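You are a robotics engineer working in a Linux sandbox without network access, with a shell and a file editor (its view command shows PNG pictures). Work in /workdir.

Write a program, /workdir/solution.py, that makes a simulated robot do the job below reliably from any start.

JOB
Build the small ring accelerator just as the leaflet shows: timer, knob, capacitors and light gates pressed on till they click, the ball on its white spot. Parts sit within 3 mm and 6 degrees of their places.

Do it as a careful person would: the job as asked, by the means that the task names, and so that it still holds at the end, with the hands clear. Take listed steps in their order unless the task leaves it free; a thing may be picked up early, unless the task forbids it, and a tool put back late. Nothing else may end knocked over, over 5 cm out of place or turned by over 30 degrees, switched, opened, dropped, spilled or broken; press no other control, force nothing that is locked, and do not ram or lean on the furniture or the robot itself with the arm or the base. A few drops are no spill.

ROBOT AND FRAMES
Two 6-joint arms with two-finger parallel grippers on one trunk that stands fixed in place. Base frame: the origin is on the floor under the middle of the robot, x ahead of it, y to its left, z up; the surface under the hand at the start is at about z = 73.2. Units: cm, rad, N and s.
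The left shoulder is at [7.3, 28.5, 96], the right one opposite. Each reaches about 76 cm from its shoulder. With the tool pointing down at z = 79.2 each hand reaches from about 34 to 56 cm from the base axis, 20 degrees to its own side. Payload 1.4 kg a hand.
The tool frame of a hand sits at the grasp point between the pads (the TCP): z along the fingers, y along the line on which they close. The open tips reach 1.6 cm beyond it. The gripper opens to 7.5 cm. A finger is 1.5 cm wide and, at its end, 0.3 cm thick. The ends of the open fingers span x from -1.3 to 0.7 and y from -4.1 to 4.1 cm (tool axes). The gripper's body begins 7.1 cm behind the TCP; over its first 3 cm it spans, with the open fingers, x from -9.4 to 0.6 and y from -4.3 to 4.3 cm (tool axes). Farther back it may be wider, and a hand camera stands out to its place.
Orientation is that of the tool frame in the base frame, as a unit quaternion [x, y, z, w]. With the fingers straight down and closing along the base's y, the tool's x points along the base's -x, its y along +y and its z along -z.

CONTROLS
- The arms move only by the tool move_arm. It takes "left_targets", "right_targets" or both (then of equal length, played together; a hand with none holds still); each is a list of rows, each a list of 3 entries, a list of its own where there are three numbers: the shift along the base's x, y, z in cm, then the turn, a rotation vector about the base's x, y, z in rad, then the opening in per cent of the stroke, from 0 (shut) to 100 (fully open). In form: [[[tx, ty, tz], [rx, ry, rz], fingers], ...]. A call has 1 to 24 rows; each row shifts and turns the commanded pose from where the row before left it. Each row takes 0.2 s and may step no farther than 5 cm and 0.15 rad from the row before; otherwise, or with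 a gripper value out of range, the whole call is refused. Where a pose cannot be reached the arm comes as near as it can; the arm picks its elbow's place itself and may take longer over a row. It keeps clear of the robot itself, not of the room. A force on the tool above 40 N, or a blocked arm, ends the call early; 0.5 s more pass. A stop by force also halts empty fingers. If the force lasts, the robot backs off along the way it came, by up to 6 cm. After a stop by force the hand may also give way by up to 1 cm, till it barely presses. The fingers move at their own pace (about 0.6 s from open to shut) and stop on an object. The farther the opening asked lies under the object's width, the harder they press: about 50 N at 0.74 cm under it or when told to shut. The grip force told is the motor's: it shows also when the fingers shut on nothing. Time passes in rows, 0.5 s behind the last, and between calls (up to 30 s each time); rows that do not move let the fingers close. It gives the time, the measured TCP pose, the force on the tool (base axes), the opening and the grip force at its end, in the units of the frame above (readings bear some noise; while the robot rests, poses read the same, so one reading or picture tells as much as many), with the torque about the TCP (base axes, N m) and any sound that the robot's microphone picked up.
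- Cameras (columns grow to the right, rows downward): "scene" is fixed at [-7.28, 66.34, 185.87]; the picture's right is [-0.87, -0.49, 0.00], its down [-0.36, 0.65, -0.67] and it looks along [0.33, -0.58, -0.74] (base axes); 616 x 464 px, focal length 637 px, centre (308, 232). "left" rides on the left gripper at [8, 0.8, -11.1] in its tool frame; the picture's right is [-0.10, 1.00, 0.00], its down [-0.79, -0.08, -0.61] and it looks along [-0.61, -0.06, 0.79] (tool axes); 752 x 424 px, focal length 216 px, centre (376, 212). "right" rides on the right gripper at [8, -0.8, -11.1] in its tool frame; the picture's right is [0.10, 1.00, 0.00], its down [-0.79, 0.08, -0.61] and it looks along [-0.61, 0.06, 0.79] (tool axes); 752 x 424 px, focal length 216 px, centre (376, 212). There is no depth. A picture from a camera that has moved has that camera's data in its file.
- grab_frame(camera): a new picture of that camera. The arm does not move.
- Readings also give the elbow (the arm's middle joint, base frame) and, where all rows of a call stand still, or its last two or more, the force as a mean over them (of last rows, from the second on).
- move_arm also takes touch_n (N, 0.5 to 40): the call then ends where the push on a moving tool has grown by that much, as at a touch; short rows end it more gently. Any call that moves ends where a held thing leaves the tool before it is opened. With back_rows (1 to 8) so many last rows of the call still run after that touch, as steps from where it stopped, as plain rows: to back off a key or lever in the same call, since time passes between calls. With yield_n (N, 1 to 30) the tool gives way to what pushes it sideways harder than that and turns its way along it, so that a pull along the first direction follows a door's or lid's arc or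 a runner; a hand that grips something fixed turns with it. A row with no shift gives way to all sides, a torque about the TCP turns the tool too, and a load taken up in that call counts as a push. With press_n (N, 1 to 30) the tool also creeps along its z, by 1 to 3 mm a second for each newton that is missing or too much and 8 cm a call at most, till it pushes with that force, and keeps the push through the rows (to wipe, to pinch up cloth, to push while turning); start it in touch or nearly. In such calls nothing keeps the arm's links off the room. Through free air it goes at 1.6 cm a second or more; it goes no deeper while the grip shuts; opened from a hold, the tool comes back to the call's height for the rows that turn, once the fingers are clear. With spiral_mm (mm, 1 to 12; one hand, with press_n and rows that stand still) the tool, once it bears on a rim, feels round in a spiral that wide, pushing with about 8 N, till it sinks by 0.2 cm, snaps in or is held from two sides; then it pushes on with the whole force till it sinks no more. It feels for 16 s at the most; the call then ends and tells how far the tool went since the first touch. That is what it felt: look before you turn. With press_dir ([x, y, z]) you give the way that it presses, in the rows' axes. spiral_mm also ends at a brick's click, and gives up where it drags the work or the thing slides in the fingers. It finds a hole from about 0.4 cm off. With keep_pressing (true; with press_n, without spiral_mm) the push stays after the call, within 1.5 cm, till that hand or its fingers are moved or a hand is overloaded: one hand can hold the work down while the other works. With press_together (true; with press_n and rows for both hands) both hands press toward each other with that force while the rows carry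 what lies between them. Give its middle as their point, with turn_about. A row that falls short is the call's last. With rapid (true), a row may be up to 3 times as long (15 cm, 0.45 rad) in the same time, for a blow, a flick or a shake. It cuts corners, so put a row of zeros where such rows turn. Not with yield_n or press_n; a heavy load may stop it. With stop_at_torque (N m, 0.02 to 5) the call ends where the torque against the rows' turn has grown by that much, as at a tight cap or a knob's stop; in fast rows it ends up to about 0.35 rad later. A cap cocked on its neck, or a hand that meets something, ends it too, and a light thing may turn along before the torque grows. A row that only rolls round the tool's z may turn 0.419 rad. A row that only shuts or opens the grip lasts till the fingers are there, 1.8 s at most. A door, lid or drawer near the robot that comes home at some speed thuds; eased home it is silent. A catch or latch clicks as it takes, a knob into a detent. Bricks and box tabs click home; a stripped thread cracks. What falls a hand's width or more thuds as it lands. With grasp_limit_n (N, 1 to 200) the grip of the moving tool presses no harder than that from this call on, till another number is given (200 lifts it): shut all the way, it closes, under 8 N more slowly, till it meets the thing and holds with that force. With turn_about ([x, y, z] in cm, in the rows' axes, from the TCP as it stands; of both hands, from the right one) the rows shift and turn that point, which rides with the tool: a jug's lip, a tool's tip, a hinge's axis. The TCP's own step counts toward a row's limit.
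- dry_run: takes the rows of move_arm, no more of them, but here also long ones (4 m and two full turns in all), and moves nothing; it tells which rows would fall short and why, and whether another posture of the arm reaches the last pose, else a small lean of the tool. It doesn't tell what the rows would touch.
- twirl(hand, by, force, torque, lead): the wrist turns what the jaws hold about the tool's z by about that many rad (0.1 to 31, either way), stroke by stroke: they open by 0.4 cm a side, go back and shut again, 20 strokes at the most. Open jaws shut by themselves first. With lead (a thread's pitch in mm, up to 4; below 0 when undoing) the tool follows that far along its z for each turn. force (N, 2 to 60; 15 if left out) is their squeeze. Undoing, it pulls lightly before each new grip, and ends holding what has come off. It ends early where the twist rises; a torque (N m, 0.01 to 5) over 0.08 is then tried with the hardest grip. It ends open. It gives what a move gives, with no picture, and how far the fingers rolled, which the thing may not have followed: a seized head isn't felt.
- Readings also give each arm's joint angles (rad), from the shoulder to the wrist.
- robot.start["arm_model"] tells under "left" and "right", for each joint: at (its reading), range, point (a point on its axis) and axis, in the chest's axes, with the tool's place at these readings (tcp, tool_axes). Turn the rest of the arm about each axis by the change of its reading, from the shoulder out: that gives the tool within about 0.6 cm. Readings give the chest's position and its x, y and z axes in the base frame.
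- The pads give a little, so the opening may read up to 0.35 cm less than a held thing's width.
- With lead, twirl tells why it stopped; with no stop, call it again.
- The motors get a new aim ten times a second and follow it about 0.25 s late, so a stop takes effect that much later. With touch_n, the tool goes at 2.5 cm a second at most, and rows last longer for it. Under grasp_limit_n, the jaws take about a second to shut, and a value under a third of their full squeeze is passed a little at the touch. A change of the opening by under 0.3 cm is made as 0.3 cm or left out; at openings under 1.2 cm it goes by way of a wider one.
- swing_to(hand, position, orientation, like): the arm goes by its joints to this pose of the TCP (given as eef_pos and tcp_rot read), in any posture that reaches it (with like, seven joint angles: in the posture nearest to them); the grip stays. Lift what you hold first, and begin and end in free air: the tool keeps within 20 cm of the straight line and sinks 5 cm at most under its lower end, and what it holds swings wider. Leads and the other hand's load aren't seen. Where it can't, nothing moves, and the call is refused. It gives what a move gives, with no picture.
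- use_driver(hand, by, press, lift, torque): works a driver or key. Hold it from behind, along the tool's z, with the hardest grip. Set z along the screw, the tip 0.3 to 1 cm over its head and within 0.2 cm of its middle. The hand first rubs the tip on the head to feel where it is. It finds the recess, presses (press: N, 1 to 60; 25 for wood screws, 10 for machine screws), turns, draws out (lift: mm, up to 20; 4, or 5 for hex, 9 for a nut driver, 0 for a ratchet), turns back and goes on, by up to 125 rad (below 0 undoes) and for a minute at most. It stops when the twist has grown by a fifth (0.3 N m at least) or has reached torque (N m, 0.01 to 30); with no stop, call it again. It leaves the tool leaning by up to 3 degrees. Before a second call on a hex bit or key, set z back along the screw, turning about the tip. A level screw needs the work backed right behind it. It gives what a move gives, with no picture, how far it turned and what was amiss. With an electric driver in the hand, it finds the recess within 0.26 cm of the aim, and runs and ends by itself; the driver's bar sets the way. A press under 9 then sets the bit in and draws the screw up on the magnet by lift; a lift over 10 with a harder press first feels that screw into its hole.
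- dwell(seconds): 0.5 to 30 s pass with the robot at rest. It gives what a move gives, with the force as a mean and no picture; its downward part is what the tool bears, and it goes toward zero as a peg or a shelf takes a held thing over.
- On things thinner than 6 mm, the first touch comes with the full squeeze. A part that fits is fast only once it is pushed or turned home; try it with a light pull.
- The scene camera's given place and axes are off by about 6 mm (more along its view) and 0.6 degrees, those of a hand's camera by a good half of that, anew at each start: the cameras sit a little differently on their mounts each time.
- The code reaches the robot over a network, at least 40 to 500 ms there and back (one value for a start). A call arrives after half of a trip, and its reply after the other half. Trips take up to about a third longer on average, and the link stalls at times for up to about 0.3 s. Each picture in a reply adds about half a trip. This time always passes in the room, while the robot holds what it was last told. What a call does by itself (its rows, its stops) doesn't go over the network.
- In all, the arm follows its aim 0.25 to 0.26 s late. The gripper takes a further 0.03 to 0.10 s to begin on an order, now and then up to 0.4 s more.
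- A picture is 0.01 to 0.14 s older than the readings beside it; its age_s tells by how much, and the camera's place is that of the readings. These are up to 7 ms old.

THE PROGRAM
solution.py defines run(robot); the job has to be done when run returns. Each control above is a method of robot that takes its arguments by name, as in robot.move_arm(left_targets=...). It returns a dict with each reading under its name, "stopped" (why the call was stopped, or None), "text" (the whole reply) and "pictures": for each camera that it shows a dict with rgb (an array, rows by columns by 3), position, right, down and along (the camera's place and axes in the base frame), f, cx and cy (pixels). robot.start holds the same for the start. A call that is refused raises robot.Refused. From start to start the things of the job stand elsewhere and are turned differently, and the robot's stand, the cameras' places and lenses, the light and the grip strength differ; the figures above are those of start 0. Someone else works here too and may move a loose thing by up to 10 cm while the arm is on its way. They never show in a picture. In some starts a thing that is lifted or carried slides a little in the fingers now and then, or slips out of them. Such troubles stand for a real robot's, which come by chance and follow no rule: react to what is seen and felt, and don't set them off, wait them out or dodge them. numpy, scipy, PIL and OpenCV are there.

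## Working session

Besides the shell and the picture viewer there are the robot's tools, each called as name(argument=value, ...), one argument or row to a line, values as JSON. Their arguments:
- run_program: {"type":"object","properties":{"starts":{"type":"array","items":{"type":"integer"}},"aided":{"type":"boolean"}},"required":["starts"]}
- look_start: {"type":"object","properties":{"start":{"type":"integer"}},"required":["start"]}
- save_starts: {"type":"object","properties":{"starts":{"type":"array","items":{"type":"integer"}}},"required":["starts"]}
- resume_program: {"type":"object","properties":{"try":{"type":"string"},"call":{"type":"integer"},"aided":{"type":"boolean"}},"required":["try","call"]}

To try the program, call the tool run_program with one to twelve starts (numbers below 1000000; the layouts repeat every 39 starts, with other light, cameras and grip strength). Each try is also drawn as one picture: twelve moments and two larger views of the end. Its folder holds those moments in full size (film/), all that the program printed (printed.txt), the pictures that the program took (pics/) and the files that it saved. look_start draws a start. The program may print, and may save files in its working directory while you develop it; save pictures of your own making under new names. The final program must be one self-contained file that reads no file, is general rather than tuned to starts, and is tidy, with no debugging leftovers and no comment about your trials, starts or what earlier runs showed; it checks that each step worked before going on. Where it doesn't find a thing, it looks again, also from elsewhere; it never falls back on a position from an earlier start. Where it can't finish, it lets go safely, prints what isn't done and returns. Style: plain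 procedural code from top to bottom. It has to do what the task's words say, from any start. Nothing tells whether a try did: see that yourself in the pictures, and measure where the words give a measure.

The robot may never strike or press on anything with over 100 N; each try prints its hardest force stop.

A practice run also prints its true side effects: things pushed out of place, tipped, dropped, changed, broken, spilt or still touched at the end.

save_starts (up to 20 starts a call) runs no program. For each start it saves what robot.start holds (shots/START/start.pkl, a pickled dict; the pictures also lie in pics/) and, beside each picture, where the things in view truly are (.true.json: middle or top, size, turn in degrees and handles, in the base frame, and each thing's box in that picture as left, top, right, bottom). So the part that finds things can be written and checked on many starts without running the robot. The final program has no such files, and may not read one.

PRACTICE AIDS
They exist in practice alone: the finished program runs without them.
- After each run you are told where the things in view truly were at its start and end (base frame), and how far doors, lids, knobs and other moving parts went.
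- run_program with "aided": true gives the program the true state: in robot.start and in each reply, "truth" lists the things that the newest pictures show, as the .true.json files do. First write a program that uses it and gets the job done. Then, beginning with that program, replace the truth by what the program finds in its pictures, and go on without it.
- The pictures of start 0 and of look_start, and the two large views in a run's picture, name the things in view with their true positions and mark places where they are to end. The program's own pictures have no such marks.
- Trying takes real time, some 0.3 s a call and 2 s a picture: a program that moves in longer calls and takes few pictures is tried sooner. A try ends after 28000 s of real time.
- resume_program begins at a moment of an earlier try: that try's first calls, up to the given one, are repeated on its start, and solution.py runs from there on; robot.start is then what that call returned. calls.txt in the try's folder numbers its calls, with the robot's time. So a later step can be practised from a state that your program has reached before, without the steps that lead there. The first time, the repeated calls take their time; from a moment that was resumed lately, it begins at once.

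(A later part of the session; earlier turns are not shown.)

View /workdir/v/a.png

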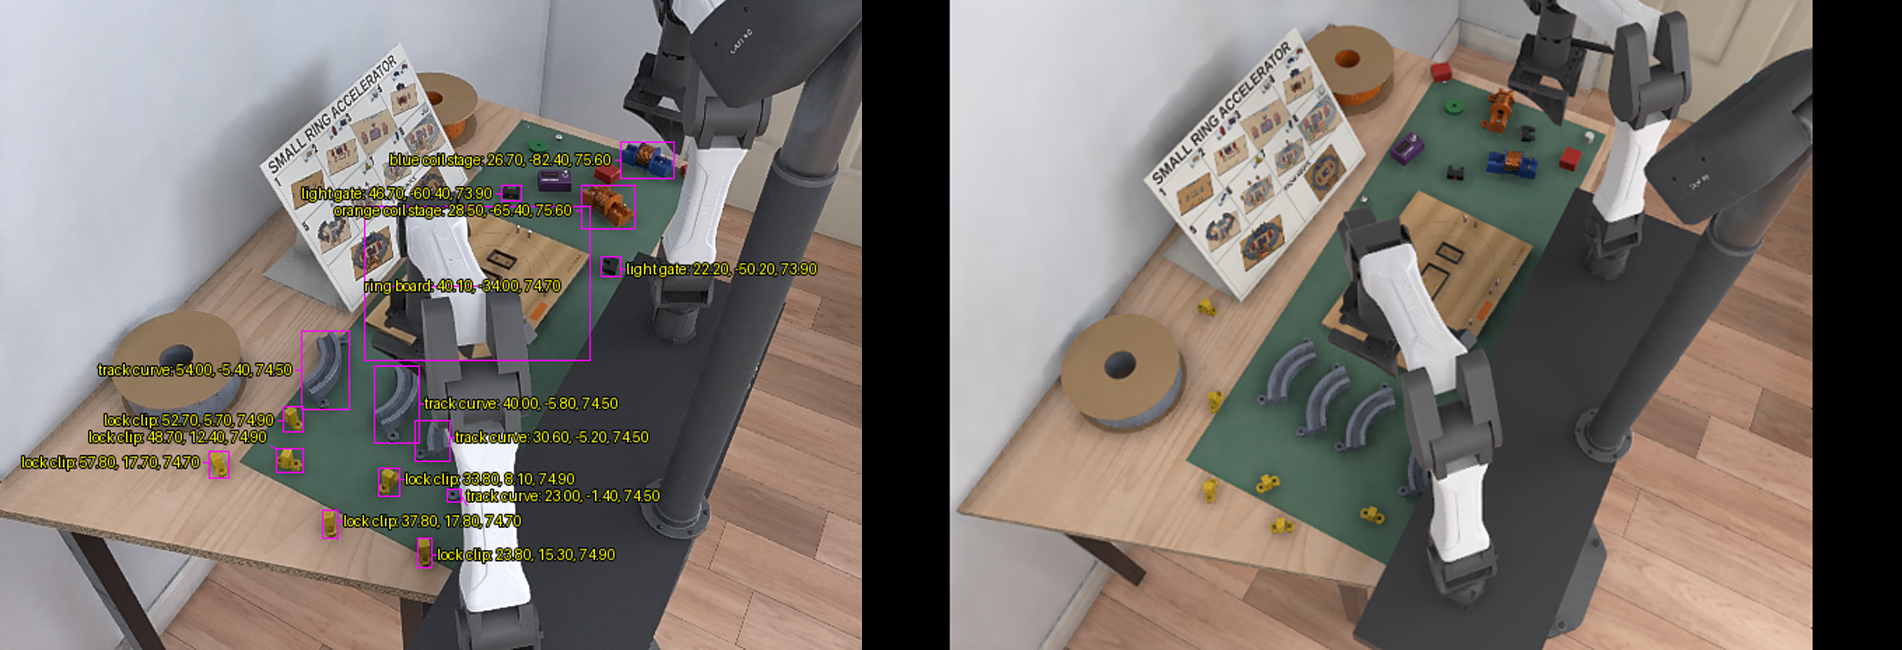

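```bash
cd /workdir; ls; wc -l src/* dev/*; cat mk.sh; cat src/1_core.py src/2_shapes.py
```

```text
__pycache__
dev
mk.sh
pics
runs
shots
solution.py
src
start0
v
   208 src/1_core.py
   346 src/2_shapes.py
   334 src/3_fit.py
   350 src/4_find.py
   403 src/5_move.py
   156 src/6_plan.py
   443 src/7_act.py
    42 src/8_run.py
    45 dev/ba.py
    44 dev/base.py
     8 dev/cal4.py
    15 dev/crops.py
   307 dev/e1.py
    17 dev/e2.py
     5 dev/ed.py
    19 dev/fake.py
    43 dev/fing.py
   132 dev/geo.py
    84 dev/hooks.py
    40 dev/kin.py
     4 dev/m.sh
    40 dev/mat.py
    33 dev/matba.py
     9 dev/mont.py
     4 dev/n.sh
     0 dev/notes.txt
    39 dev/off.py
     8 dev/reach.py
    11 dev/s.py
    79 dev/shapes.py
    42 dev/t.py
    19 dev/t2.py
     7 dev/t3.py
    12 dev/t_a.py
     3 dev/t_none.py
    18 dev/t_survey.py
    26 dev/t_x.py
    23 dev/tp.py
    35 dev/u.py
    12 dev/x.py
    17 dev/x2.py
     8 dev/x3.py
    12 dev/x4.py
    25 dev/x5.py
    17 dev/x6.py
    30 dev/x7.py
    13 dev/x8.py
  3587 total
#!/bin/bash
# mk.sh [extra files]: development build
cd /workdir; cat src/*.py "$@" dev/hooks.py > solution.py; python -m py_compile solution.py && wc -l solution.py
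"""Builds the small ring accelerator from its kit.

The hand cameras find the board and the parts by their colours and edges. Pictures of the
board also calibrate each arm. A planner picks grasps, with stops on the mat where a part
has to be turned over or handed to the other arm. Lengths are in cm, angles in rad.
"""
import itertools
from functools import partial
from types import SimpleNamespace as Record

import cv2
import numpy as np
from scipy.spatial import ConvexHull
from scipy.spatial.transform import Rotation

PI = np.pi
DEG = PI / 180
MAT_TOP = 73.2
MAT_THICKNESS = 0.2
BOARD_TOP = MAT_TOP + 1.0
STROKE = 7.5

world = Record()


class Trouble(Exception):
    """A step has not worked and has to be taken up afresh."""


# ---------------------------------------------------------------- poses (4 x 4 matrices)

def shift(x=0.0, y=0.0, z=0.0):
    x, y, z = np.broadcast_arrays(x, y, z)
    T = np.tile(np.eye(4), x.shape + (1, 1))
    T[..., 0, 3], T[..., 1, 3], T[..., 2, 3] = x, y, z
    return T


def turn(axis, angle):
    i, j = {"x": (1, 2), "y": (2, 0), "z": (0, 1)}[axis]
    T = np.tile(np.eye(4), np.shape(angle) + (1, 1))
    T[..., i, i] = T[..., j, j] = np.cos(angle)
    T[..., j, i] = np.sin(angle)
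    T[..., i, j] = -np.sin(angle)
    return T


def pose(position, axes):
    T = np.eye(4)
    u, _, v = np.linalg.svd(np.asarray(axes, float))
    T[:3, :3], T[:3, 3] = u @ v, position
    return T


def inverse(T):
    return np.linalg.inv(T)


def carry(T, points):
    """The points, moved by one pose or by each of several."""
    return np.asarray(points, float) @ np.swapaxes(T[..., :3, :3], -1, -2) + T[..., None, :3, 3]


def nudge(step):
    """The pose of a shift and a rotation vector."""
    T = shift(*step[:3])
    T[:3, :3] = cv2.Rodrigues(np.array(step[3:], float))[0]
    return T


def gap(A, B):
    """The shift and rotation vector that lead from A to B, in the axes of A."""
    T = inverse(A) @ B
    return np.r_[T[:3, 3], Rotation.from_matrix(T[:3, :3]).as_rotvec()]


def stride(A, B):
    """The shift and rotation vector that lead from A to B, in the outer axes."""
    return (gap(A, B).reshape(2, 3) @ A[:3, :3].T).ravel()


def moved(T, step):
    """The pose after a shift and a turn about its own origin, in the outer axes."""
    return shift(*(T[:3, 3] + step[:3])) @ nudge(np.r_[0, 0, 0, step[3:]]) @ shift(*-T[:3, 3]) @ T


def adjoint(T):
    """Takes a small step from the inner axes of T to the outer ones."""
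    R = T[:3, :3]
    return np.block([[R, np.cross(T[:3, 3], R.T).T], [np.zeros((3, 3)), R]])


def spread(length, angle):
    """The covariance of a small step; each argument is one deviation or three."""
    return np.diag(np.r_[np.broadcast_to(length, 3), np.broadcast_to(angle, 3)] ** 2)


def restated(covariance, T):
    return adjoint(T) @ covariance @ adjoint(T).T


def norm(v):
    return np.linalg.norm(v, axis=-1)


def unit(v):
    return v / np.maximum(norm(v), 1e-9)[..., None]


# ---------------------------------------------------------------- the arms' kinematics

JOINT_RANGE = np.array([[-2.57, 3.0], [-1.52, 2.04], [0.05, 3.04], [-1.525, 1.525], [0.045, 3.09], [-2.05, 2.05]])
# With its elbow any straighter than this, the arm shakes.
LEAST_ELBOW = 0.5
UPPER_ARM, FOREARM, WRIST_LINK, WRIST_TO_TCP = 26.4, (-6.0, 0, 24.5), 7.4, (4.4, 0, 16.63)
# An arm's errors: six joint offsets, its base's pose, its camera's pose, and the sag of three joints.
ERROR_SPREAD = np.r_[np.array([0.8, 0.8, 0.8, 2.8, 2, 2.5]) * DEG, 1.1, 0.5, 0.6, np.array([0.25, 0.7, 0.05]) * DEG,
                     [0.4] * 3, [0.4 * DEG] * 3, np.array([0.3, 0.8, 1.5]) * DEG]
USUAL_SAG = np.array([0.45, 0.6, 2.0]) * DEG


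def link_frames(arm, q):
    """The frames of elbow, wrist pitch, wrist yaw and tool on the arm's own base."""
    q = np.moveaxis(q, -1, 0)
    elbow = turn("z", arm.side * q[0]) @ shift(x=2) @ turn("y", q[1]) @ shift(z=UPPER_ARM)
    pitch = elbow @ turn("y", q[2]) @ shift(*FOREARM)
    yaw = pitch @ turn("y", q[3]) @ shift(z=WRIST_LINK)
    tool = yaw @ turn("x", arm.side * (q[4] - PI / 2)) @ turn("z", arm.side * q[5]) @ shift(*WRIST_TO_TCP)
    return elbow, pitch, yaw, tool


def solve_joints(arm, T, least_bend=0.0):
    """The joint angles for tool poses on the arm's own base; beyond its reach, the arm points toward them."""
    R = T[..., :3, :3]
    x, y, z = np.moveaxis(T[..., :3, 3] - R @ WRIST_TO_TCP, -1, 0)
    heading = np.arctan2(y, x)
    c, s = np.cos(heading), np.sin(heading)
    pitch = np.arctan2(c * R[..., 0, 2] + s * R[..., 1, 2], R[..., 2, 2]) % (2 * PI)
    across = [c * R[..., 1, k] - s * R[..., 0, k] for k in range(3)]
    out = np.hypot(x, y) - 2 - WRIST_LINK * np.sin(pitch)
    up = z - WRIST_LINK * np.cos(pitch)
    fore = norm(FOREARM)
    cosine = (out ** 2 + up ** 2 - UPPER_ARM ** 2 - fore ** 2) / (2 * UPPER_ARM * fore)
    bend = np.arccos(np.clip(cosine, -1, np.cos(least_bend)))
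    shoulder = np.arctan2(out, up) - np.arctan2(fore * np.sin(bend), UPPER_ARM + fore * np.cos(bend))
    elbow = bend - np.arctan2(FOREARM[0], FOREARM[2])
    return np.stack([arm.side * heading, shoulder, elbow, pitch - shoulder - elbow,
                     PI / 2 - arm.side * np.arcsin(np.clip(across[2], -1, 1)),
                     arm.side * np.arctan2(across[0], across[1])], -1)


def calibration(arm, state=None):
    """The arm's true base, its true camera mount and all its errors."""
    errors = (world.state if state is None else state)[arm.slot]
    return arm.base @ nudge(errors[6:12]), arm.mount @ nudge(errors[12:18]), errors


def joint_errors(errors, q):
    """How far the joints truly stand from their readings: offsets, and sag under the arm's weight."""
    leans = np.sin(np.cumsum(q[..., 1:4], -1) - [0, 0.24, 0]) * [0.87, 0.55, 0.19]
    result = np.zeros(np.shape(q)) + errors[:6]
    result[..., 1:4] += np.cumsum(leans[..., ::-1], -1)[..., ::-1] * (USUAL_SAG + errors[18:])
    return result


def true_frames(arm, q, state=None):
    base, _, errors = calibration(arm, state)
    return [base @ frame for frame in link_frames(arm, q + joint_errors(errors, q))]


def tool_at(arm, q, state=None):
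    """Where the tool truly is at these joint readings."""
    return true_frames(arm, q, state)[3]


def camera_at(arm, q, state=None):
    return tool_at(arm, q, state) @ calibration(arm, state)[1]


def joints_for(arm, T, least_bend=0.0):
    """The joint readings at which the tool truly has these poses."""
    base, _, errors = calibration(arm)
    q = solve_joints(arm, inverse(base) @ T, least_bend)
    return q - joint_errors(errors, q - joint_errors(errors, q))


def nearest_joints(arm, T):
    """The joint readings for these poses, or for the nearest ones that the arm can take."""
    return joints_for(arm, T, 0.24).clip(*JOINT_RANGE.T)


def slack(q):
    """How far the joints stay from their limits; below zero where they cannot be had."""
    return np.minimum(np.minimum(q - JOINT_RANGE[:, 0], JOINT_RANGE[:, 1] - q).min(-1), q[..., 2] - LEAST_ELBOW)


# The landmarks lie level; the filter's state holds their x, y and yaw behind the errors of both arms.
BOARD = Record(slot=np.arange(42, 45), top=BOARD_TOP)
MAT = Record(slot=np.arange(45, 48), top=MAT_TOP)


def landmark_pose(landmark, state=None):
    x, y, yaw = (world.state if state is None else state)[landmark.slot]
    return shift(x, y, landmark.top) @ turn("z", yaw)


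def board_pose():
    return landmark_pose(BOARD)


# ---------------------------------------------------------------- shapes
# A shape is a set of edge samples, for fitting it to pictures, and of convex solids, for
# hidden edges, silhouettes and clearances. Patches are solids of another colour.

def sketch(step=0.2):
    return Record(samples=[], solids=[], patches=[], step=step)


def add_edge(s, a, b, weight=1.0, drawn=0, radius=0.0):
    """A straight edge, a drawn line or, with a radius, one flank of a cylinder."""
    a, b = np.array(a, float), np.array(b, float)
    n = max(1, round(norm(b - a) / s.step))
    for t in (np.arange(n) + 0.5) / n:
        s.samples.append(np.r_[a + (b - a) * t, unit(b - a), radius, drawn, weight])


def add_path(s, points, weight=1.0, closed=True):
    for a, b in zip(points, points[1:] + points[:1] if closed else points[1:]):
        add_edge(s, a, b, weight)


def add_arc(s, T, radius, start=0.0, end=2 * PI, weight=1.0, drawn=0):
    n = max(8, int((end - start) * radius / s.step))
    for at in T @ turn("z", start + (end - start) * (np.arange(n) + 0.5) / n) @ shift(x=radius):
        s.samples.append(np.r_[at[:3, 3], at[:3, 1], 0, drawn, weight])


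def rectangle(x0, x1, y0, y1, z):
    return [(x0, y0, z), (x1, y0, z), (x1, y1, z), (x0, y1, z)]


def block(x0, x1, y0, y1, z0, z1):
    return np.array(rectangle(x0, x1, y0, y1, z0) + rectangle(x0, x1, y0, y1, z1), float)


def cylinder(T, radius, height):
    ring = (turn("z", np.arange(12) * PI / 6) @ shift(x=radius))[:, :3, 3]
    return carry(T, np.r_[ring, ring + [0, 0, height]])


def add_box(s, *limits, foot=1.0, solid=True):
    corners = block(*limits)
    add_path(s, list(corners[:4]), foot)
    add_path(s, list(corners[4:]))
    for a, b in zip(corners[:4], corners[4:]):
        add_edge(s, a, b)
    if solid:
        s.solids.append(corners)


def add_drum(s, T, radius, height, top=1.0, foot=1.0, own_colour=True):
    add_arc(s, T, radius, weight=foot)
    add_arc(s, T @ shift(z=height), radius, weight=top)
    for side in (-1, 1):
        add_edge(s, *carry(T, [(0, 0, 0), (0, 0, height)]), radius=side * radius)
    s.solids.append(cylinder(T, radius, height))
    if not own_colour:
        s.patches.append((s.solids[-1], None))


def add_eyelet(s, x, y, radius, height):
    add_drum(s, shift(x, y), radius, height, foot=0.5)
    for z in (0, height):
        add_arc(s, shift(x, y, z), 0.325)


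def finished(s):
    rows = np.array([row for row in s.samples if row[8] > 0]).reshape(-1, 9)
    planes = [np.unique(ConvexHull(solid).equations.round(5), axis=0) for solid in s.solids]
    return Record(points=rows[:, :3], tangents=rows[:, 3:6], traits=rows[:, 6:] * [1, 1, s.step],
                  solids=s.solids, planes=planes, patches=s.patches)


def joined(members):
    """One shape from several, each with its pose."""
    return Record(points=np.concatenate([carry(T, s.points) for s, T in members]),
                  tangents=np.concatenate([s.tangents @ T[:3, :3].T for s, T in members]),
                  traits=np.concatenate([s.traits for s, _ in members]),
                  solids=[carry(T, solid) for s, T in members for solid in s.solids],
                  planes=[planes @ inverse(T) for s, T in members for planes in s.planes], patches=[])


BOARD_HALF, MAT_HALF = (17.6, 12.8), (19.41, 49.92)
PINS = [(a * x, b * y) for x, y in ((3.8, 10.7), (6.2, 10.7), (15.7, 1.2)) for a in (-1, 1) for b in (-1, 1)]
PIN_HEIGHT, SOCKET_HEIGHT, TRACK_HEIGHT, EYELET_HEIGHT, TIMER_HEIGHT, SHAFT_X = 1.9, 0.6, 2.57, 0.57, 2.35, 1.94


def board_shape(outline_only=False):
    s = sketch(0.3)
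    x, y = BOARD_HALF
    add_box(s, -x, x, -y, y, MAT_TOP - BOARD_TOP, 0, foot=0)
    if outline_only:
        return finished(s)
    for side in (-1, 1):
        for radius in (6.32, 9.72):
            add_edge(s, (-5, side * radius, 0), (5, side * radius, 0), drawn=1)
            add_arc(s, shift(x=5 * side) @ turn("z", -side * PI / 2), radius, 0, PI, drawn=1)
        add_path(s, rectangle(-2.18, 2.18, side * 10.83, side * 12.2, 0))
    for pin in PINS:
        add_drum(s, shift(*pin), 0.3, PIN_HEIGHT - 0.3, top=0, foot=0)
        s.solids[-1] = cylinder(shift(*pin), 0.3, PIN_HEIGHT)
    for x, half in ((0, 3.56), (-7.6, 1.46), (7.6, 1.46)):
        x0, x1, y = x - half, x + half, 2.36
        add_box(s, x0, x1, -y, y, 0, SOCKET_HEIGHT, solid=False)
        add_box(s, x0 + 0.3, x1 - 0.3, 0.3 - y, y - 0.3, 0, SOCKET_HEIGHT, solid=False)
        for wall in ((x0, x0 + 0.3, -y, y), (x1 - 0.3, x1, -y, y), (x0, x1, -y, 0.3 - y), (x0, x1, y - 0.3, y)):
            s.solids.append(block(*wall, 0, SOCKET_HEIGHT))
    return finished(s)


def mat_shape():
    s = sketch(1.0)
    x, y = MAT_HALF
    add_path(s, rectangle(-x, x, -y, y, 0))
    return finished(s)


PROFILE = [(-1.6, 0), (-1.6, TRACK_HEIGHT), (-0.78, TRACK_HEIGHT), (-0.44, 1.92),
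           (0.44, 1.92), (0.78, TRACK_HEIGHT), (1.6, TRACK_HEIGHT), (1.6, 0)]
PROFILE_WEIGHTS = (0.5, 1, 1, 0.5, 0.5, 1, 1, 0.5)


def track_solids(a, b):
    """The two walls and the floor of the track between two of its cross-sections."""
    return [np.array([end[i] for end in (a, b) for i in piece]) for piece in ((0, 1, 2, 3), (4, 5, 6, 7), (0, 3, 4, 7))]


def coil_shape():
    s = sketch()
    axis = shift(z=2.6) @ turn("y", PI / 2)
    for side in (-1, 1):
        inner, outer = ([(side * x, y, z) for y, z in PROFILE] for x in (1.8, 4.95))
        add_path(s, outer)
        for a, b, weight in zip(inner, outer, PROFILE_WEIGHTS):
            add_edge(s, a, b, weight)
        s.solids += track_solids(inner, outer) + [block(side * 3.8 - 0.55, side * 3.8 + 0.55, -2.3, -1.6, 0, EYELET_HEIGHT)]
        add_drum(s, axis @ shift(z=side * 1.5), 2.3, side * 0.3)
        add_eyelet(s, side * 3.8, -2.7, 0.88, EYELET_HEIGHT)
        add_drum(s, shift(-3.5, side * 1.21, TRACK_HEIGHT), 0.17, 0.55, top=0, foot=0, own_colour=False)
    add_drum(s, axis @ shift(z=-1.5), 2.0, 3.0, top=0, foot=0, own_colour=False)
    return finished(s)


def curve_shape():
    """A quarter circle of track, with its origin in its own middle."""
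    s = sketch()
    angles = np.linspace(0.0075, PI / 2 - 0.0075, 13)
    for (y, z), weight in zip(PROFILE, PROFILE_WEIGHTS):
        add_arc(s, shift(z=z), 8 + y, angles[0], angles[-1], weight)
    sections = [list(carry(T, [(8 + y, 0, z) for y, z in PROFILE])) for T in turn("z", angles)]
    for a, b in zip(sections, sections[1:]):
        s.solids += track_solids(a, b)
    for end, order in ((0, [0, 1, 2]), (-1, [1, 0, 2])):
        add_path(s, sections[end])
        add_eyelet(s, *np.array([10.7, 1.2])[order[:2]], 0.88, EYELET_HEIGHT)
        s.solids.append(block(9.4, 10.3, 0.65, 1.75, 0, EYELET_HEIGHT)[:, order])
    return joined([(finished(s), inverse(CURVE_MIDDLE))])


CURVE_MIDDLE = turn("z", PI / 4) @ shift(x=8)


def clip_shape():
    s = sketch(0.15)
    add_box(s, -0.6, 0.6, -0.72, 0.72, 0, 3.28, foot=0.5)
    for side in (-1, 1):
        add_eyelet(s, side * 1.2, 0, 0.82, 0.72)
    return finished(s)


def gate_shape():
    s = sketch(0.15)
    add_box(s, -0.65, 0.65, -1.7, 1.7, 1.36, 2.78)
    add_arc(s, shift(z=2.81), 0.28, weight=0.5)
    s.patches.append((cylinder(shift(z=2.8), 0.4, 0), None))
    for side in (-1, 1):
        add_box(s, -0.62, 0.62, side * 0.82, side * 1.69, 0.91, 1.36)
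        add_drum(s, shift(y=side * 1.21), 0.41, 0.91, top=0)
    return finished(s)


def capacitor_shape():
    s = sketch()
    add_box(s, -1.1, 1.1, -2, 2, 0, 3.4)
    s.patches += [(np.array(rectangle(-0.7, 0.7, -1.6, 1.6, 3.4)), None)]
    return finished(s)


def timer_shape():
    s = sketch()
    add_box(s, -3.2, 3.2, -2, 2, 0, TIMER_HEIGHT, foot=0.7)
    display = rectangle(-2.8, 0.6, -0.4, 1.2, TIMER_HEIGHT)
    add_path(s, display)
    s.patches += [(np.array(rectangle(-2.8, 0.6, -1.7, -0.6, TIMER_HEIGHT)), None), (np.array(display), (0, 0, 1))]
    add_drum(s, shift(SHAFT_X, 0, TIMER_HEIGHT), 0.6, 0.23, foot=0, own_colour=False)
    add_drum(s, shift(SHAFT_X, 0, TIMER_HEIGHT + 0.23), 0.27, 1.2, top=0, foot=0, own_colour=False)
    return finished(s)


def knob_shape():
    s = sketch(0.12)
    add_drum(s, shift(), 0.97, 1.7, foot=0.7)
    s.patches.append((cylinder(shift(), 0.3, 0), (0, 0, -1)))
    return finished(s)


BALL_RADIUS = 0.7


def ball_shape():
    """The bright part of the mirror ball. Each sample stands for the outline in one direction."""
    s = sketch(0.12)
    directions = [(turn("z", 2.4 * k) @ turn("y", np.arccos(1 - (k + 0.5) / 30)))[:3, 2] for k in range(60)]
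    s.samples = [np.r_[0, 0, 0.22, d, 0.52, 2, 0.6] for d in directions]
    s.solids.append(0.54 * np.array(directions) + [0, 0, 0.22])
    return finished(s)


def disc_shape():
    s = sketch()
    add_drum(s, shift(), 2.1, 0.7, foot=0.5)
    return finished(s)


FINGER_TIP = 1.55
FINGER_SECTIONS = np.array([(FINGER_TIP, -0.73, 0.3), (-1.1, -2.55, 0.76), (-4.9, -5.2, 2.35), (-6.2, -9.4, 2.55)])


def finger_shape(side):
    """One finger in the tool's frame with the gripper shut; sections are z, far x and thickness."""
    s = sketch(0.15)
    flank = [(0.6, side * y, z) for z, _, y in FINGER_SECTIONS]
    add_path(s, flank, closed=False)
    add_path(s, [(0.6, side * 0.33, -5.35), (0.6, -side * 0.06, FINGER_TIP), flank[0]], closed=False)
    add_path(s, [(0.6, -side * 0.06, FINGER_TIP), (-0.73, 0, FINGER_TIP), (-4.71, 0, -4.3)], closed=False)
    sections = [rectangle(x, 0.6, side * 0.02, side * y, z) for z, x, y in FINGER_SECTIONS]
    for section in sections[1:]:
        section[1] = (0.6, side * 0.3, section[1][2])
    s.solids = [np.array(a + b) for a, b in zip(sections, sections[1:])]
    return finished(s)


def palm_shape():
    s = sketch()
    s.solids = [block(-9.4, 0.6, -4.7, 4.7, -10.1, -6.0), cylinder(shift(-4.4, 0, -22), 3.4, 12)]
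    return finished(s)


FINGERS = {side: finger_shape(side) for side in (-1, 1)}
PALM = palm_shape()
BARE_BOARD = board_shape()
MAT_EDGE = mat_shape()


def gripper_shape(opening):
    return joined([(PALM, shift())] + [(FINGERS[side], shift(y=side * opening / 2)) for side in (-1, 1)])


# ---------------------------------------------------------------- the kit

def rest_pose(shape, middle, down):
    """How a shape comes to lie when it is laid with this direction down, its middle over the origin."""
    corners = np.concatenate(shape.solids)
    planes = ConvexHull(corners).equations
    down = unit(np.array(down, float))
    for _ in range(9):
        down = planes[(-(planes @ np.r_[middle, 1]) / np.maximum(planes[:, :3] @ down, 1e-9)).argmin(), :3]
    level = np.eye(3)[abs(down).argmin()]
    T = pose((0, 0, 0), [np.cross(np.cross(down, level), down), np.cross(level, down), -down]) @ shift(*-np.array(middle))
    return shift(z=-carry(T, corners)[:, 2].min()) @ T


def pinches(axis, width, spots, cost=0.0, frame=np.eye(4), step=10):
    """Grasps across an axis at some spots, from all round it: tool pose, width and cost."""
    across = {"x": turn("z", PI / 2), "y": shift(), "z": turn("x", PI / 2)}[axis]
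    return [(frame @ shift(*spot) @ across @ turn("x", flip) @ turn("y", angle) @ shift(x, 0, depth - FINGER_TIP), width, cost + extra)
            for spot in spots for flip in (0, PI) for angle in np.arange(0, 360, step) * DEG
            for x, depth, extra in ((0.25, 0.9, 0), (0.15, 0.5, 0.3), (-0.15, 0.4, 0.6))]


def make_kind(name, colour, shape, middle, grasps, places, turns=1, downs=((0, 0, -1),), rims=(0.0,), clicks=False, drop=0.0, berth=0.0):
    """A kind of part.

    It looks the same after so many turns about z. Off its mark, it comes to rest on a rim, so high above its place.
    It may be let go up to drop above its place, and is kept a berth along its x while it passes its neighbours.
    """
    others = [down for down in np.r_[np.eye(3), -np.eye(3)[2 * (turns > 1):]] if tuple(down) not in downs]
    tools, widths, costs = (np.array(column) for column in zip(*grasps)) if grasps else ([], [], [])
    return Record(name=name, colour=colour, shape=shape, middle=np.array(middle, float), places=places,
                  tools=tools, widths=widths, costs=costs, twins=turn("z", np.arange(turns) * 2 * PI / turns),
                  rests=np.array([rest_pose(shape, middle, down) for down in [*downs, *others]]), usual_rests=len(downs),
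                  radius=norm(np.concatenate(shape.solids) - middle).max(), rims=np.array(rims), engage=max(rims),
                  clicks=clicks, drop=drop, berth=berth)


def coil_kind(colour, yaw):
    grasps = (pinches("y", 4.6, [(0, 0, 2.9)]) + pinches("y", 3.2, [(-3.1, 0, 1.8), (3.1, 0, 1.8)], 1.5)
              + pinches("z", 4.6, [(0, 0, 2.6)], 1))
    return make_kind(colour + " coil", colour, coil_shape(), (0, -0.1, 2.0), grasps, [turn("z", yaw) @ shift(y=-8)], rims=[PIN_HEIGHT])


def curve_kind():
    grasps = []
    for angle, cost in ((0, 0), (-15, 0.7), (15, 0.7), (-30, 1.8), (30, 1.8)):
        frame = shift(x=-8) @ turn("z", angle * DEG) @ shift(x=8)
        grasps += pinches("x", 3.2, [(0, 0, 1.5)], cost, frame)
    places = [shift(x) @ turn("z", k * PI / 2) @ CURVE_MIDDLE for k, x in enumerate((5, -5, -5, 5))]
    return make_kind("track curve", "grey", curve_shape(), (-0.7, 0, 1.2), grasps + pinches("z", TRACK_HEIGHT, [(0, 0, 1.3)], 1),
                     places, rims=[TRACK_HEIGHT, PIN_HEIGHT], berth=0.15)


def ball_kind():
    kind = make_kind("ball", "pale", ball_shape(), (0, 0, 0), [], [shift(3.5, -8, 1.92 + BALL_RADIUS)], 24, drop=0.6)
    kind.tools = np.array([turn("y", PI) @ shift(x, 0, depth - FINGER_TIP) for x, depth in ((0.05, 0.38), (-0.25, 0.3), (0.05, -0.15))])
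    kind.widths, kind.costs = np.full(3, 2 * BALL_RADIUS), np.array([0, 1.5, 30])
    kind.twins = np.concatenate([kind.twins @ turn("y", pitch * DEG) for pitch in range(-50, 31, 10)])
    kind.rests = shift(z=[BALL_RADIUS])
    return kind


SIDEWAYS = ((1, 0, 0), (0, 0, -1))
TIMER = make_kind("timer", "purple", timer_shape(), (0, 0, 1.2),
                  pinches("y", 4, [(0, 0, 1.6)]) + pinches("y", 4, [(-1.5, 0, 1.6), (1.5, 0, 1.6)], 1)
                  + pinches("x", 6.4, [(0, 0, 1.6)], 1) + pinches("z", TIMER_HEIGHT, [(-0.5, 0, 1.2)], 1),
                  [shift()], rims=[SOCKET_HEIGHT], clicks=True)
CAPACITOR = make_kind("capacitor", "red", capacitor_shape(), (0, 0, 1.7),
                      pinches("y", 4, [(0, 0, 1.8)]) + pinches("y", 4, [(x, 0, z) for x in (-0.5, 0.5) for z in (1.8, 2.6)], 0.3, step=5)
                      + pinches("x", 2.2, [(0, 0, 2.2)]) + pinches("z", 3.4, [(0, 0, 1.7)], 0.3),
                      [shift(x=-7.6), shift(x=7.6)], 2, SIDEWAYS, [SOCKET_HEIGHT], True)
KNOB = make_kind("knob", "pale", knob_shape(), (0, 0, 0.85), pinches("y", 1.94, [(0, 0, 1.1)]) + pinches("z", 1.7, [(0, 0, 0.85)], 1),
                 [shift(SHAFT_X, 0, TIMER_HEIGHT + 0.23)], 24, rims=[1.15], clicks=True)
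ORANGE_COIL, BLUE_COIL, CURVE, BALL = coil_kind("orange", 0), coil_kind("blue", PI), curve_kind(), ball_kind()
CLIP = make_kind("lock clip", "yellow", clip_shape(), (0, 0, 1.2),
                 pinches("x", 1.2, [(0, 0, 2.4)]) + pinches("y", 1.44, [(0, 0, 2.4)]) + pinches("x", 1.2, [(0, 0, 2.8)], 0.3)
                 + pinches("y", 1.44, [(0, 0, 2.85)], 0.3) + pinches("z", 3.28, [(0, 0, 1.64)], 1),
                 [shift(x, y, EYELET_HEIGHT) @ turn("z", 0 if y else PI / 2)
                  for x, y in ((-5, -10.7), (5, -10.7), (-5, 10.7), (5, 10.7), (-15.7, 0), (15.7, 0))],
                 2, rims=[PIN_HEIGHT - EYELET_HEIGHT])
GATE = make_kind("light gate", "dark", gate_shape(), (0, 0, 1.75),
                 pinches("y", 3.4, [(0, 0, 2.05)]) + pinches("y", 3.4, [(x, 0, 2.15) for x in (-0.45, -0.2, 0.2, 0.45)], 0.4, step=5)
                 + pinches("x", 1.3, [(0, 0, 2.2)]) + pinches("z", 2.78, [(x, y, 1.39) for x in (-0.3, 0.3) for y in (-1.21, 1.21)], 2),
                 [shift(-3.5, -8, TRACK_HEIGHT), shift(3.5, 8, TRACK_HEIGHT)], 2, SIDEWAYS, [0.65], True)
DISC = make_kind("green disc", "lime", disc_shape(), (0, 0, 0.3), [], [], 24)
STEPS = [CAPACITOR, TIMER, KNOB, BLUE_COIL, ORANGE_COIL, CURVE, CLIP, GATE, BALL]
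```

```bash
cd /workdir; cat src/3_fit.py
```

```text
# ---------------------------------------------------------------- fitting shapes to pictures
# A search is a list of (reach, tolerance) in pixels, from coarse to fine.

NARROW = ((4, 1.5), (3, 1), (3, 0.7))
MEDIUM = ((8, 4), (5, 2)) + NARROW[1:]
WIDE = ((20, 8), (12, 5)) + MEDIUM


def project(view, points):
    """The pixels of points in the camera's frame."""
    return points[..., :2] / np.maximum(points[..., 2:], 1e-3) * view.focal + view.centre


def inside(view, pixels, border=0):
    return ((pixels >= border) & (pixels <= view.size - 1 - border)).all(-1)


def hidden(shape, eye, points, margin):
    """Which of the points the shape, grown by the margin, hides from the eye."""
    rays = points - eye
    lengths, directions = norm(rays), unit(rays)
    result = np.zeros(len(points), bool)
    for solid, planes in zip(shape.solids, shape.planes):
        middle = solid.mean(0) - eye
        radius = norm(solid - eye - middle).max() + 2 * max(margin, 0)
        along = directions @ middle
        k = np.flatnonzero((middle @ middle - along ** 2 < radius ** 2) & (along - radius < lengths) & ~result)
        if len(k):
            rate = rays[k] @ planes[:, :3].T
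            cut = (margin - planes[:, 3] - planes[:, :3] @ eye) / np.where(abs(rate) < 1e-9, 1e-9, rate)
            entering = rate <= -1e-9
            result[k] = np.where(entering, cut, 0).max(1).clip(0) < np.where(entering, 1, cut).min(1).clip(None, 1)
    return result


def outline(shape, eye):
    """The samples and their tangents, with those of round faces moved to the outline."""
    sight = eye - shape.points
    tangents = shape.tangents.copy()
    ball = shape.traits[:, 1] == 2
    tangents[ball] = unit(np.cross(tangents[ball], sight[ball]))
    sight -= tangents * (sight * tangents).sum(1, keepdims=True)
    radius = shape.traits[:, :1]
    sine = (abs(radius) / np.maximum(norm(sight), 1e-6)[:, None]).clip(0, 1)
    sight = unit(sight)
    return shape.points + abs(radius) * sine * sight + radius * np.sqrt(1 - sine ** 2) * np.cross(tangents, sight), tangents


def visible_edges(view, shape, T, screens=()):
    """The samples in sight when the shape has pose T in the camera's frame; screens may hide them."""
    eye = inverse(T)[:3, 3]
    points, tangents = outline(shape, eye)
    seen = carry(T, points)
    k = np.flatnonzero((seen[:, 2] > 2) & inside(view, project(view, seen), 5))
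    for screen, at in screens:
        back = inverse(at)
        k = k[~hidden(screen, back[:3, 3], carry(back, seen[k]), 0.12)]
    k = k[~hidden(shape, eye, points[k], -0.025)]
    pixels = project(view, seen[k])
    along = 100 * (project(view, seen[k] + 0.01 * tangents[k] @ T[:3, :3].T) - pixels)
    weights = np.minimum(norm(along) * shape.traits[k, 2] / 3, 1)
    return Record(pose=T, points=points[k], pixels=pixels, normals=unit(along[:, ::-1] * [-1, 1]),
                  weights=weights, drawn=shape.traits[k, 1] == 1)


def pixels_at(image, at):
    return cv2.remap(image, at.astype(np.float32), None, cv2.INTER_LINEAR, borderMode=cv2.BORDER_REPLICATE)


def peaks(response, steps, scale):
    """The offsets and the strengths of the four highest peaks in each row."""
    a, b, c = response[:, :-2], response[:, 1:-1], response[:, 2:]
    offsets = steps[1:-1] + 0.5 * (steps[1] - steps[0]) * (a - c) / np.minimum(a - 2 * b + c, -1e-6)
    strengths = np.where((b > a) & (b >= c), b, 0) / scale
    best = np.argsort(-strengths, axis=1)[:, :4]
    return np.take_along_axis(offsets, best, 1), np.take_along_axis(strengths, best, 1)


def edge_candidates(image, edges, reach):
    """The edges of an image that lie across each sample."""
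    steps = np.arange(-reach - 2, reach + 2.01, 0.5)
    profile = 0
    for aside in (-1, 0, 1):
        centres = edges.pixels + aside * edges.normals[:, ::-1] * [1, -1]
        at = (centres[:, None] + steps[:, None] * edges.normals[:, None]).astype(np.float32)
        profile = profile + cv2.remap(image, at, None, cv2.INTER_CUBIC, borderMode=cv2.BORDER_REPLICATE) / 3
    slope = norm(profile[:, 5:-3] + profile[:, 6:-2] - profile[:, 3:-5] - profile[:, 2:-6]) / 3
    light = profile.sum(2)
    before, here, after = light[:, :-8], light[:, 4:-4], light[:, 8:]
    dip = 0.3 * ((np.minimum(before, after) - here).clip(0) + (before + after - 2 * here).clip(0))
    level = (light[:, 3:-7] + light[:, 7:-3]) / 6
    return peaks(np.where(edges.drawn[:, None], dip, slope), steps[4:-4], 2.2 * level + 0.03)


def fit_edges(view, shape, T, doubt, screens=(), search=MEDIUM, start=None, finder=None):
    """Fits a shape whose pose in the camera's frame is T with covariance doubt.

    Gives the fitted pose, the share of the edges that were found, and what they tell of the pose.
    """
    prior = np.linalg.inv(doubt)
    fit = Record(pose=T if start is None else start, score=0.0, information=np.zeros((6, 6)), support=0.0)
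    for reach, tolerance in search:
        edges = visible_edges(view, shape, fit.pose, screens)
        if len(edges.points) < 8:
            return Record(pose=T, score=0.0, information=np.zeros((6, 6)), support=0.0)
        offsets, strengths = (finder or partial(edge_candidates, view.light))(edges, reach)
        merit = np.sqrt(np.minimum(strengths / 0.15, 1).clip(0)) * (strengths > 0.012)
        rows = np.arange(len(offsets))
        # Blur makes things look a little larger or smaller, which must not be taken for their distance.
        swell = ((edges.pixels - edges.pixels.mean(0)) * edges.normals).sum(1) / norm(edges.pixels.std(0))
        for _ in range(5):
            seen = carry(fit.pose, edges.points)
            misses = offsets - ((project(view, seen) - edges.pixels) * edges.normals).sum(1)[:, None]
            match = merit * np.exp(-0.5 * np.minimum((misses / tolerance) ** 2, 50))
            best = match.argmax(1)
            weights = edges.weights * match[rows, best]
            depth = seen[:, 2:]
            pull = np.c_[edges.normals, -(edges.normals * seen[:, :2]).sum(1, keepdims=True) / depth]
            pull = (pull * view.focal / depth) @ fit.pose[:3, :3]
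            jacobian = np.c_[pull, np.cross(edges.points, pull)]
            trust = weights / max(tolerance, 1) ** 2
            weighted = (jacobian.T - np.outer(jacobian.T @ (trust * swell), swell) / (trust @ swell ** 2 + 1 / 0.5 ** 2)) * trust
            fit.information = weighted @ jacobian
            step = np.linalg.solve(fit.information + prior, weighted @ misses[rows, best] - prior @ gap(T, fit.pose))
            fit.pose = fit.pose @ nudge(step)
        fit.support = weights.sum()
        fit.score = fit.support / edges.weights.sum()
    return fit


def convex_mask(view, solids, T, mask, value=1, corner=(0, 0)):
    """Paints solids, with pose T in the camera's frame, into a mask that begins at a corner of the picture."""
    for solid in solids:
        seen = carry(T, solid)
        if seen[:, 2].max() > 1:
            seen[:, 2] = seen[:, 2].clip(1)
            hull = cv2.convexHull(np.round((project(view, seen) - corner) * 16).astype(np.int32))
            cv2.fillConvexPoly(mask, hull, value, cv2.LINE_8, 4)
    return mask


def grown(mask, radius):
    return cv2.dilate(mask, cv2.getStructuringElement(cv2.MORPH_ELLIPSE, (2 * radius + 1,) * 2))


def camera_of(picture):
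    return pose(picture["position"], np.transpose([picture["right"], picture["down"], picture["along"]]))


def make_view(arm, picture):
    """A hand camera's picture in linear light, with its calibrated pose."""
    rgb = np.asarray(picture["rgb"])[:, :, :3]
    return Record(arm=arm, q=arm.q, pose=camera_at(arm, arm.q), opening=arm.opening, shades=None, gripper=None,
                  light=cv2.GaussianBlur((rgb.astype(np.float32) / 255) ** 2.2, (0, 0), 0.5),
                  focal=picture["f"], centre=np.array([picture["cx"], picture["cy"]]) - 0.5,
                  size=np.array(rgb.shape[1::-1]))


def gripper_screen(view):
    return gripper_shape(view.opening), inverse(calibration(view.arm)[1])


def gripper_mask(view):
    if view.gripper is None:
        shape, T = gripper_screen(view)
        view.gripper = grown(convex_mask(view, shape.solids, T, np.zeros(view.size[::-1], np.uint8)), 3) > 0
    return view.gripper


CELL = 0.5
GROUND_X, GROUND_Y = np.meshgrid(np.arange(5, 90, CELL), np.arange(-105, 80, CELL))


def ground_map(view, image, z):
    """The image as it lies on the level plane at z, and where that plane is in good sight."""
    seen = carry(inverse(view.pose), np.dstack([GROUND_X, GROUND_Y, np.full(GROUND_X.shape, z)]))
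    at = project(view, seen).clip(-9, 9999).astype(np.float32)
    shown = cv2.remap((~gripper_mask(view)).astype(np.uint8), at, None, cv2.INTER_NEAREST) > 0
    steep = norm(seen) < 2.8 * (view.pose[2, 3] - z)
    return cv2.remap(image, at, None, cv2.INTER_NEAREST), shown & steep & (seen[..., 2] > 1)


def balanced(inner, outer):
    return inner / inner.sum() - outer / outer.sum()


def best_place(ground, pattern, yaws, allowed):
    """The score and the pose at which a pattern, a function of x and y, best matches a ground map."""
    x, y = np.meshgrid(*[np.arange(-52, 53) * CELL] * 2)
    best = (-np.inf, None)
    for yaw in yaws:
        template = pattern(x * np.cos(yaw) + y * np.sin(yaw), y * np.cos(yaw) - x * np.sin(yaw))
        scores = np.where(allowed, cv2.filter2D(ground, -1, template, borderType=cv2.BORDER_CONSTANT), -1)
        at = np.unravel_index(scores.argmax(), scores.shape)
        if scores[at] > best[0]:
            best = scores[at], shift(GROUND_X[at], GROUND_Y[at]) @ turn("z", yaw)
    return best


# ---------------------------------------------------------------- calibration
# One Kalman filter holds both arms' errors and the places of the board and the mat.

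def find_camera_mount(arm, view):
    """Places the camera relative to the fingers that it shows."""
    shape, T = gripper_screen(view)
    doubt = spread(0.5, 0.45 * DEG)
    fit = fit_edges(view, shape, T, restated(doubt, inverse(T)), search=WIDE)
    if fit.score > 0.5:
        arm.mount = inverse(fit.pose)
        information = adjoint(arm.mount).T @ fit.information @ adjoint(arm.mount) / 4
        mount = arm.slot[12:18]
        world.doubt[np.ix_(mount, mount)] = np.linalg.inv(np.linalg.inv(doubt) + information) + spread(0.02, 0.05 * DEG)


def forecast(view, landmark, state):
    """A landmark's pose in the camera's frame, and how it depends on the filter's state."""
    def seen(x):
        return inverse(camera_at(view.arm, view.q, x)) @ landmark_pose(landmark, x)

    T = seen(state)
    jacobian = np.zeros((6, len(state)))
    for k in np.r_[view.arm.slot, landmark.slot]:
        other = state.copy()
        other[k] += 1e-4
        jacobian[:, k] = gap(T, seen(other)) / 1e-4
    return T, jacobian


def arm_noise(T):
    """What the calibration cannot explain, for a thing with pose T in the camera's frame."""
    return restated(spread(0.06, 0.13 * DEG), inverse(T))


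def learn(view, landmark, fit):
    """Updates the filter with a fit of a landmark, unless the two disagree."""
    noise = np.linalg.inv(fit.information + np.eye(6) * 1e-3) + arm_noise(fit.pose)
    state = world.state
    for _ in range(3):
        T, jacobian = forecast(view, landmark, state)
        surprise = gap(T, fit.pose) + jacobian @ (state - world.state)
        weight = np.linalg.inv(jacobian @ world.doubt @ jacobian.T + noise)
        gain = world.doubt @ jacobian.T @ weight
        state = world.state + gain @ surprise
    note("learn", view.arm.name, "mat" if landmark is MAT else "board", round(fit.score, 2), round(fit.support), "chi", round(surprise @ weight @ surprise, 1), state[landmark.slot])
    if surprise @ weight @ surprise > 60:
        return False
    world.state = state
    world.doubt = world.doubt - gain @ jacobian @ world.doubt
    world.doubt = (world.doubt + world.doubt.T) / 2 + np.diag(np.r_[ERROR_SPREAD, ERROR_SPREAD, np.zeros(6)] * 0.004) ** 2
    view.pose = camera_at(view.arm, view.q)
    return True


def unsettle(landmark, length, angle):
    """Allows for a landmark lying elsewhere than the filter has it."""
    world.doubt[landmark.slot, landmark.slot] += np.square([length, length, angle])


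def expected(view, landmark):
    T, jacobian = forecast(view, landmark, world.state)
    return T, jacobian @ world.doubt @ jacobian.T + arm_noise(T)


def warmth_of(view):
    """Redness against greenness, which tells wood from mat whatever the shadows."""
    red, green, _ = np.moveaxis(cv2.GaussianBlur(view.light, (0, 0), 1) + 0.004, 2, 0)
    return np.log(red / green).clip(-0.5, 0.5)


def warm_edges(view):
    return partial(edge_candidates, np.dstack([warmth_of(view) + 1] * 3))


def track_mat(view, screens):
    """Calibrates on the edges of the mat, as far as they are in sight."""
    T, doubt = expected(view, MAT)
    rough = fit_edges(view, MAT_EDGE, T, 6 * doubt, screens, WIDE[1:3], finder=warm_edges(view))
    fit = fit_edges(view, MAT_EDGE, rough.pose, restated(spread(0.5, 2 * DEG), inverse(T)), screens, NARROW[1:])
    return fit.score > 0.75 and fit.support > 25 and learn(view, MAT, fit)


def track_board(view, screens=()):
    """Fits the board, with what is built on it, near its known place; None if it is not there."""
    T, doubt = expected(view, BOARD)
    screens = [gripper_screen(view), *screens]
    fits = []
    for widen, search in ((2, MEDIUM), (30, WIDE)):
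        if all(fit.score < 0.62 for fit in fits):
            rough = fit_edges(view, world.built, T, widen * doubt, screens, search)
            fits.append(fit_edges(view, world.built, rough.pose, spread(0.5, 2 * DEG), screens, NARROW[1:]))
    fit = max(fits, key=lambda f: f.score)
    show("board", view, world.built, fit, screens)
    return fit if fit.score > 0.54 and fit.support > 40 and learn(view, BOARD, fit) else None


def search_board(view):
    """Looks for the board anywhere in the view: a wooden rectangle with mat around it."""
    ground, shown = ground_map(view, warmth_of(view), BOARD_TOP)

    def plank(x, y):
        beyond = np.maximum(abs(x) - BOARD_HALF[0], abs(y) - BOARD_HALF[1])
        return balanced(beyond < 0, (beyond > 0) & (beyond < 3))

    score, place = best_place(ground * shown, plank, np.arange(0, PI, 3 * DEG), shown)
    note("board search", score)
    if score < 0.25:
        return None
    T, screens = inverse(view.pose) @ shift(z=BOARD_TOP) @ place, [gripper_screen(view)]
    doubt = spread(2.0, 4 * DEG)
    rough = fit_edges(view, board_shape(True), T, doubt, screens, WIDE[:3], finder=warm_edges(view))
    if world.board_known and (inverse(view.pose @ rough.pose) @ board_pose())[0, 0] < 0:
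        rough.pose = rough.pose @ turn("z", PI)
    fit = max((fit_edges(view, world.built, rough.pose, doubt, screens, search) for search in (WIDE[1:], MEDIUM)),
              key=lambda f: f.score)
    show("search", view, world.built, fit, screens)
    if fit.score < 0.54 or fit.support < 150:
        return None
    if not world.board_known:
        marks = project(view, carry(fit.pose, [(x, y, 0) for x in (-1.6, -0.8, 0, 0.8, 1.6) for y in (11.5, -11.5)]))
        u, v = marks.round().astype(int).clip(0, view.size - 1).T
        signs = (colour_mask(view, "blue")[v, u] * 1 - colour_mask(view, "orange")[v, u]) * inside(view, marks)
        vote = signs[::2].sum() - signs[1::2].sum()
        if abs(vote) < 3:
            return None
        if vote < 0:
            fit = fit_edges(view, world.built, fit.pose @ turn("z", PI), doubt, screens, NARROW)
    elif learn(view, BOARD, fit):
        return fit
    T = view.pose @ fit.pose
    world.state[BOARD.slot] = T[0, 3], T[1, 3], np.arctan2(T[1, 0], T[0, 0])
    unsettle(BOARD, 10, 0.3)
    return fit if learn(view, BOARD, fit) else None
```

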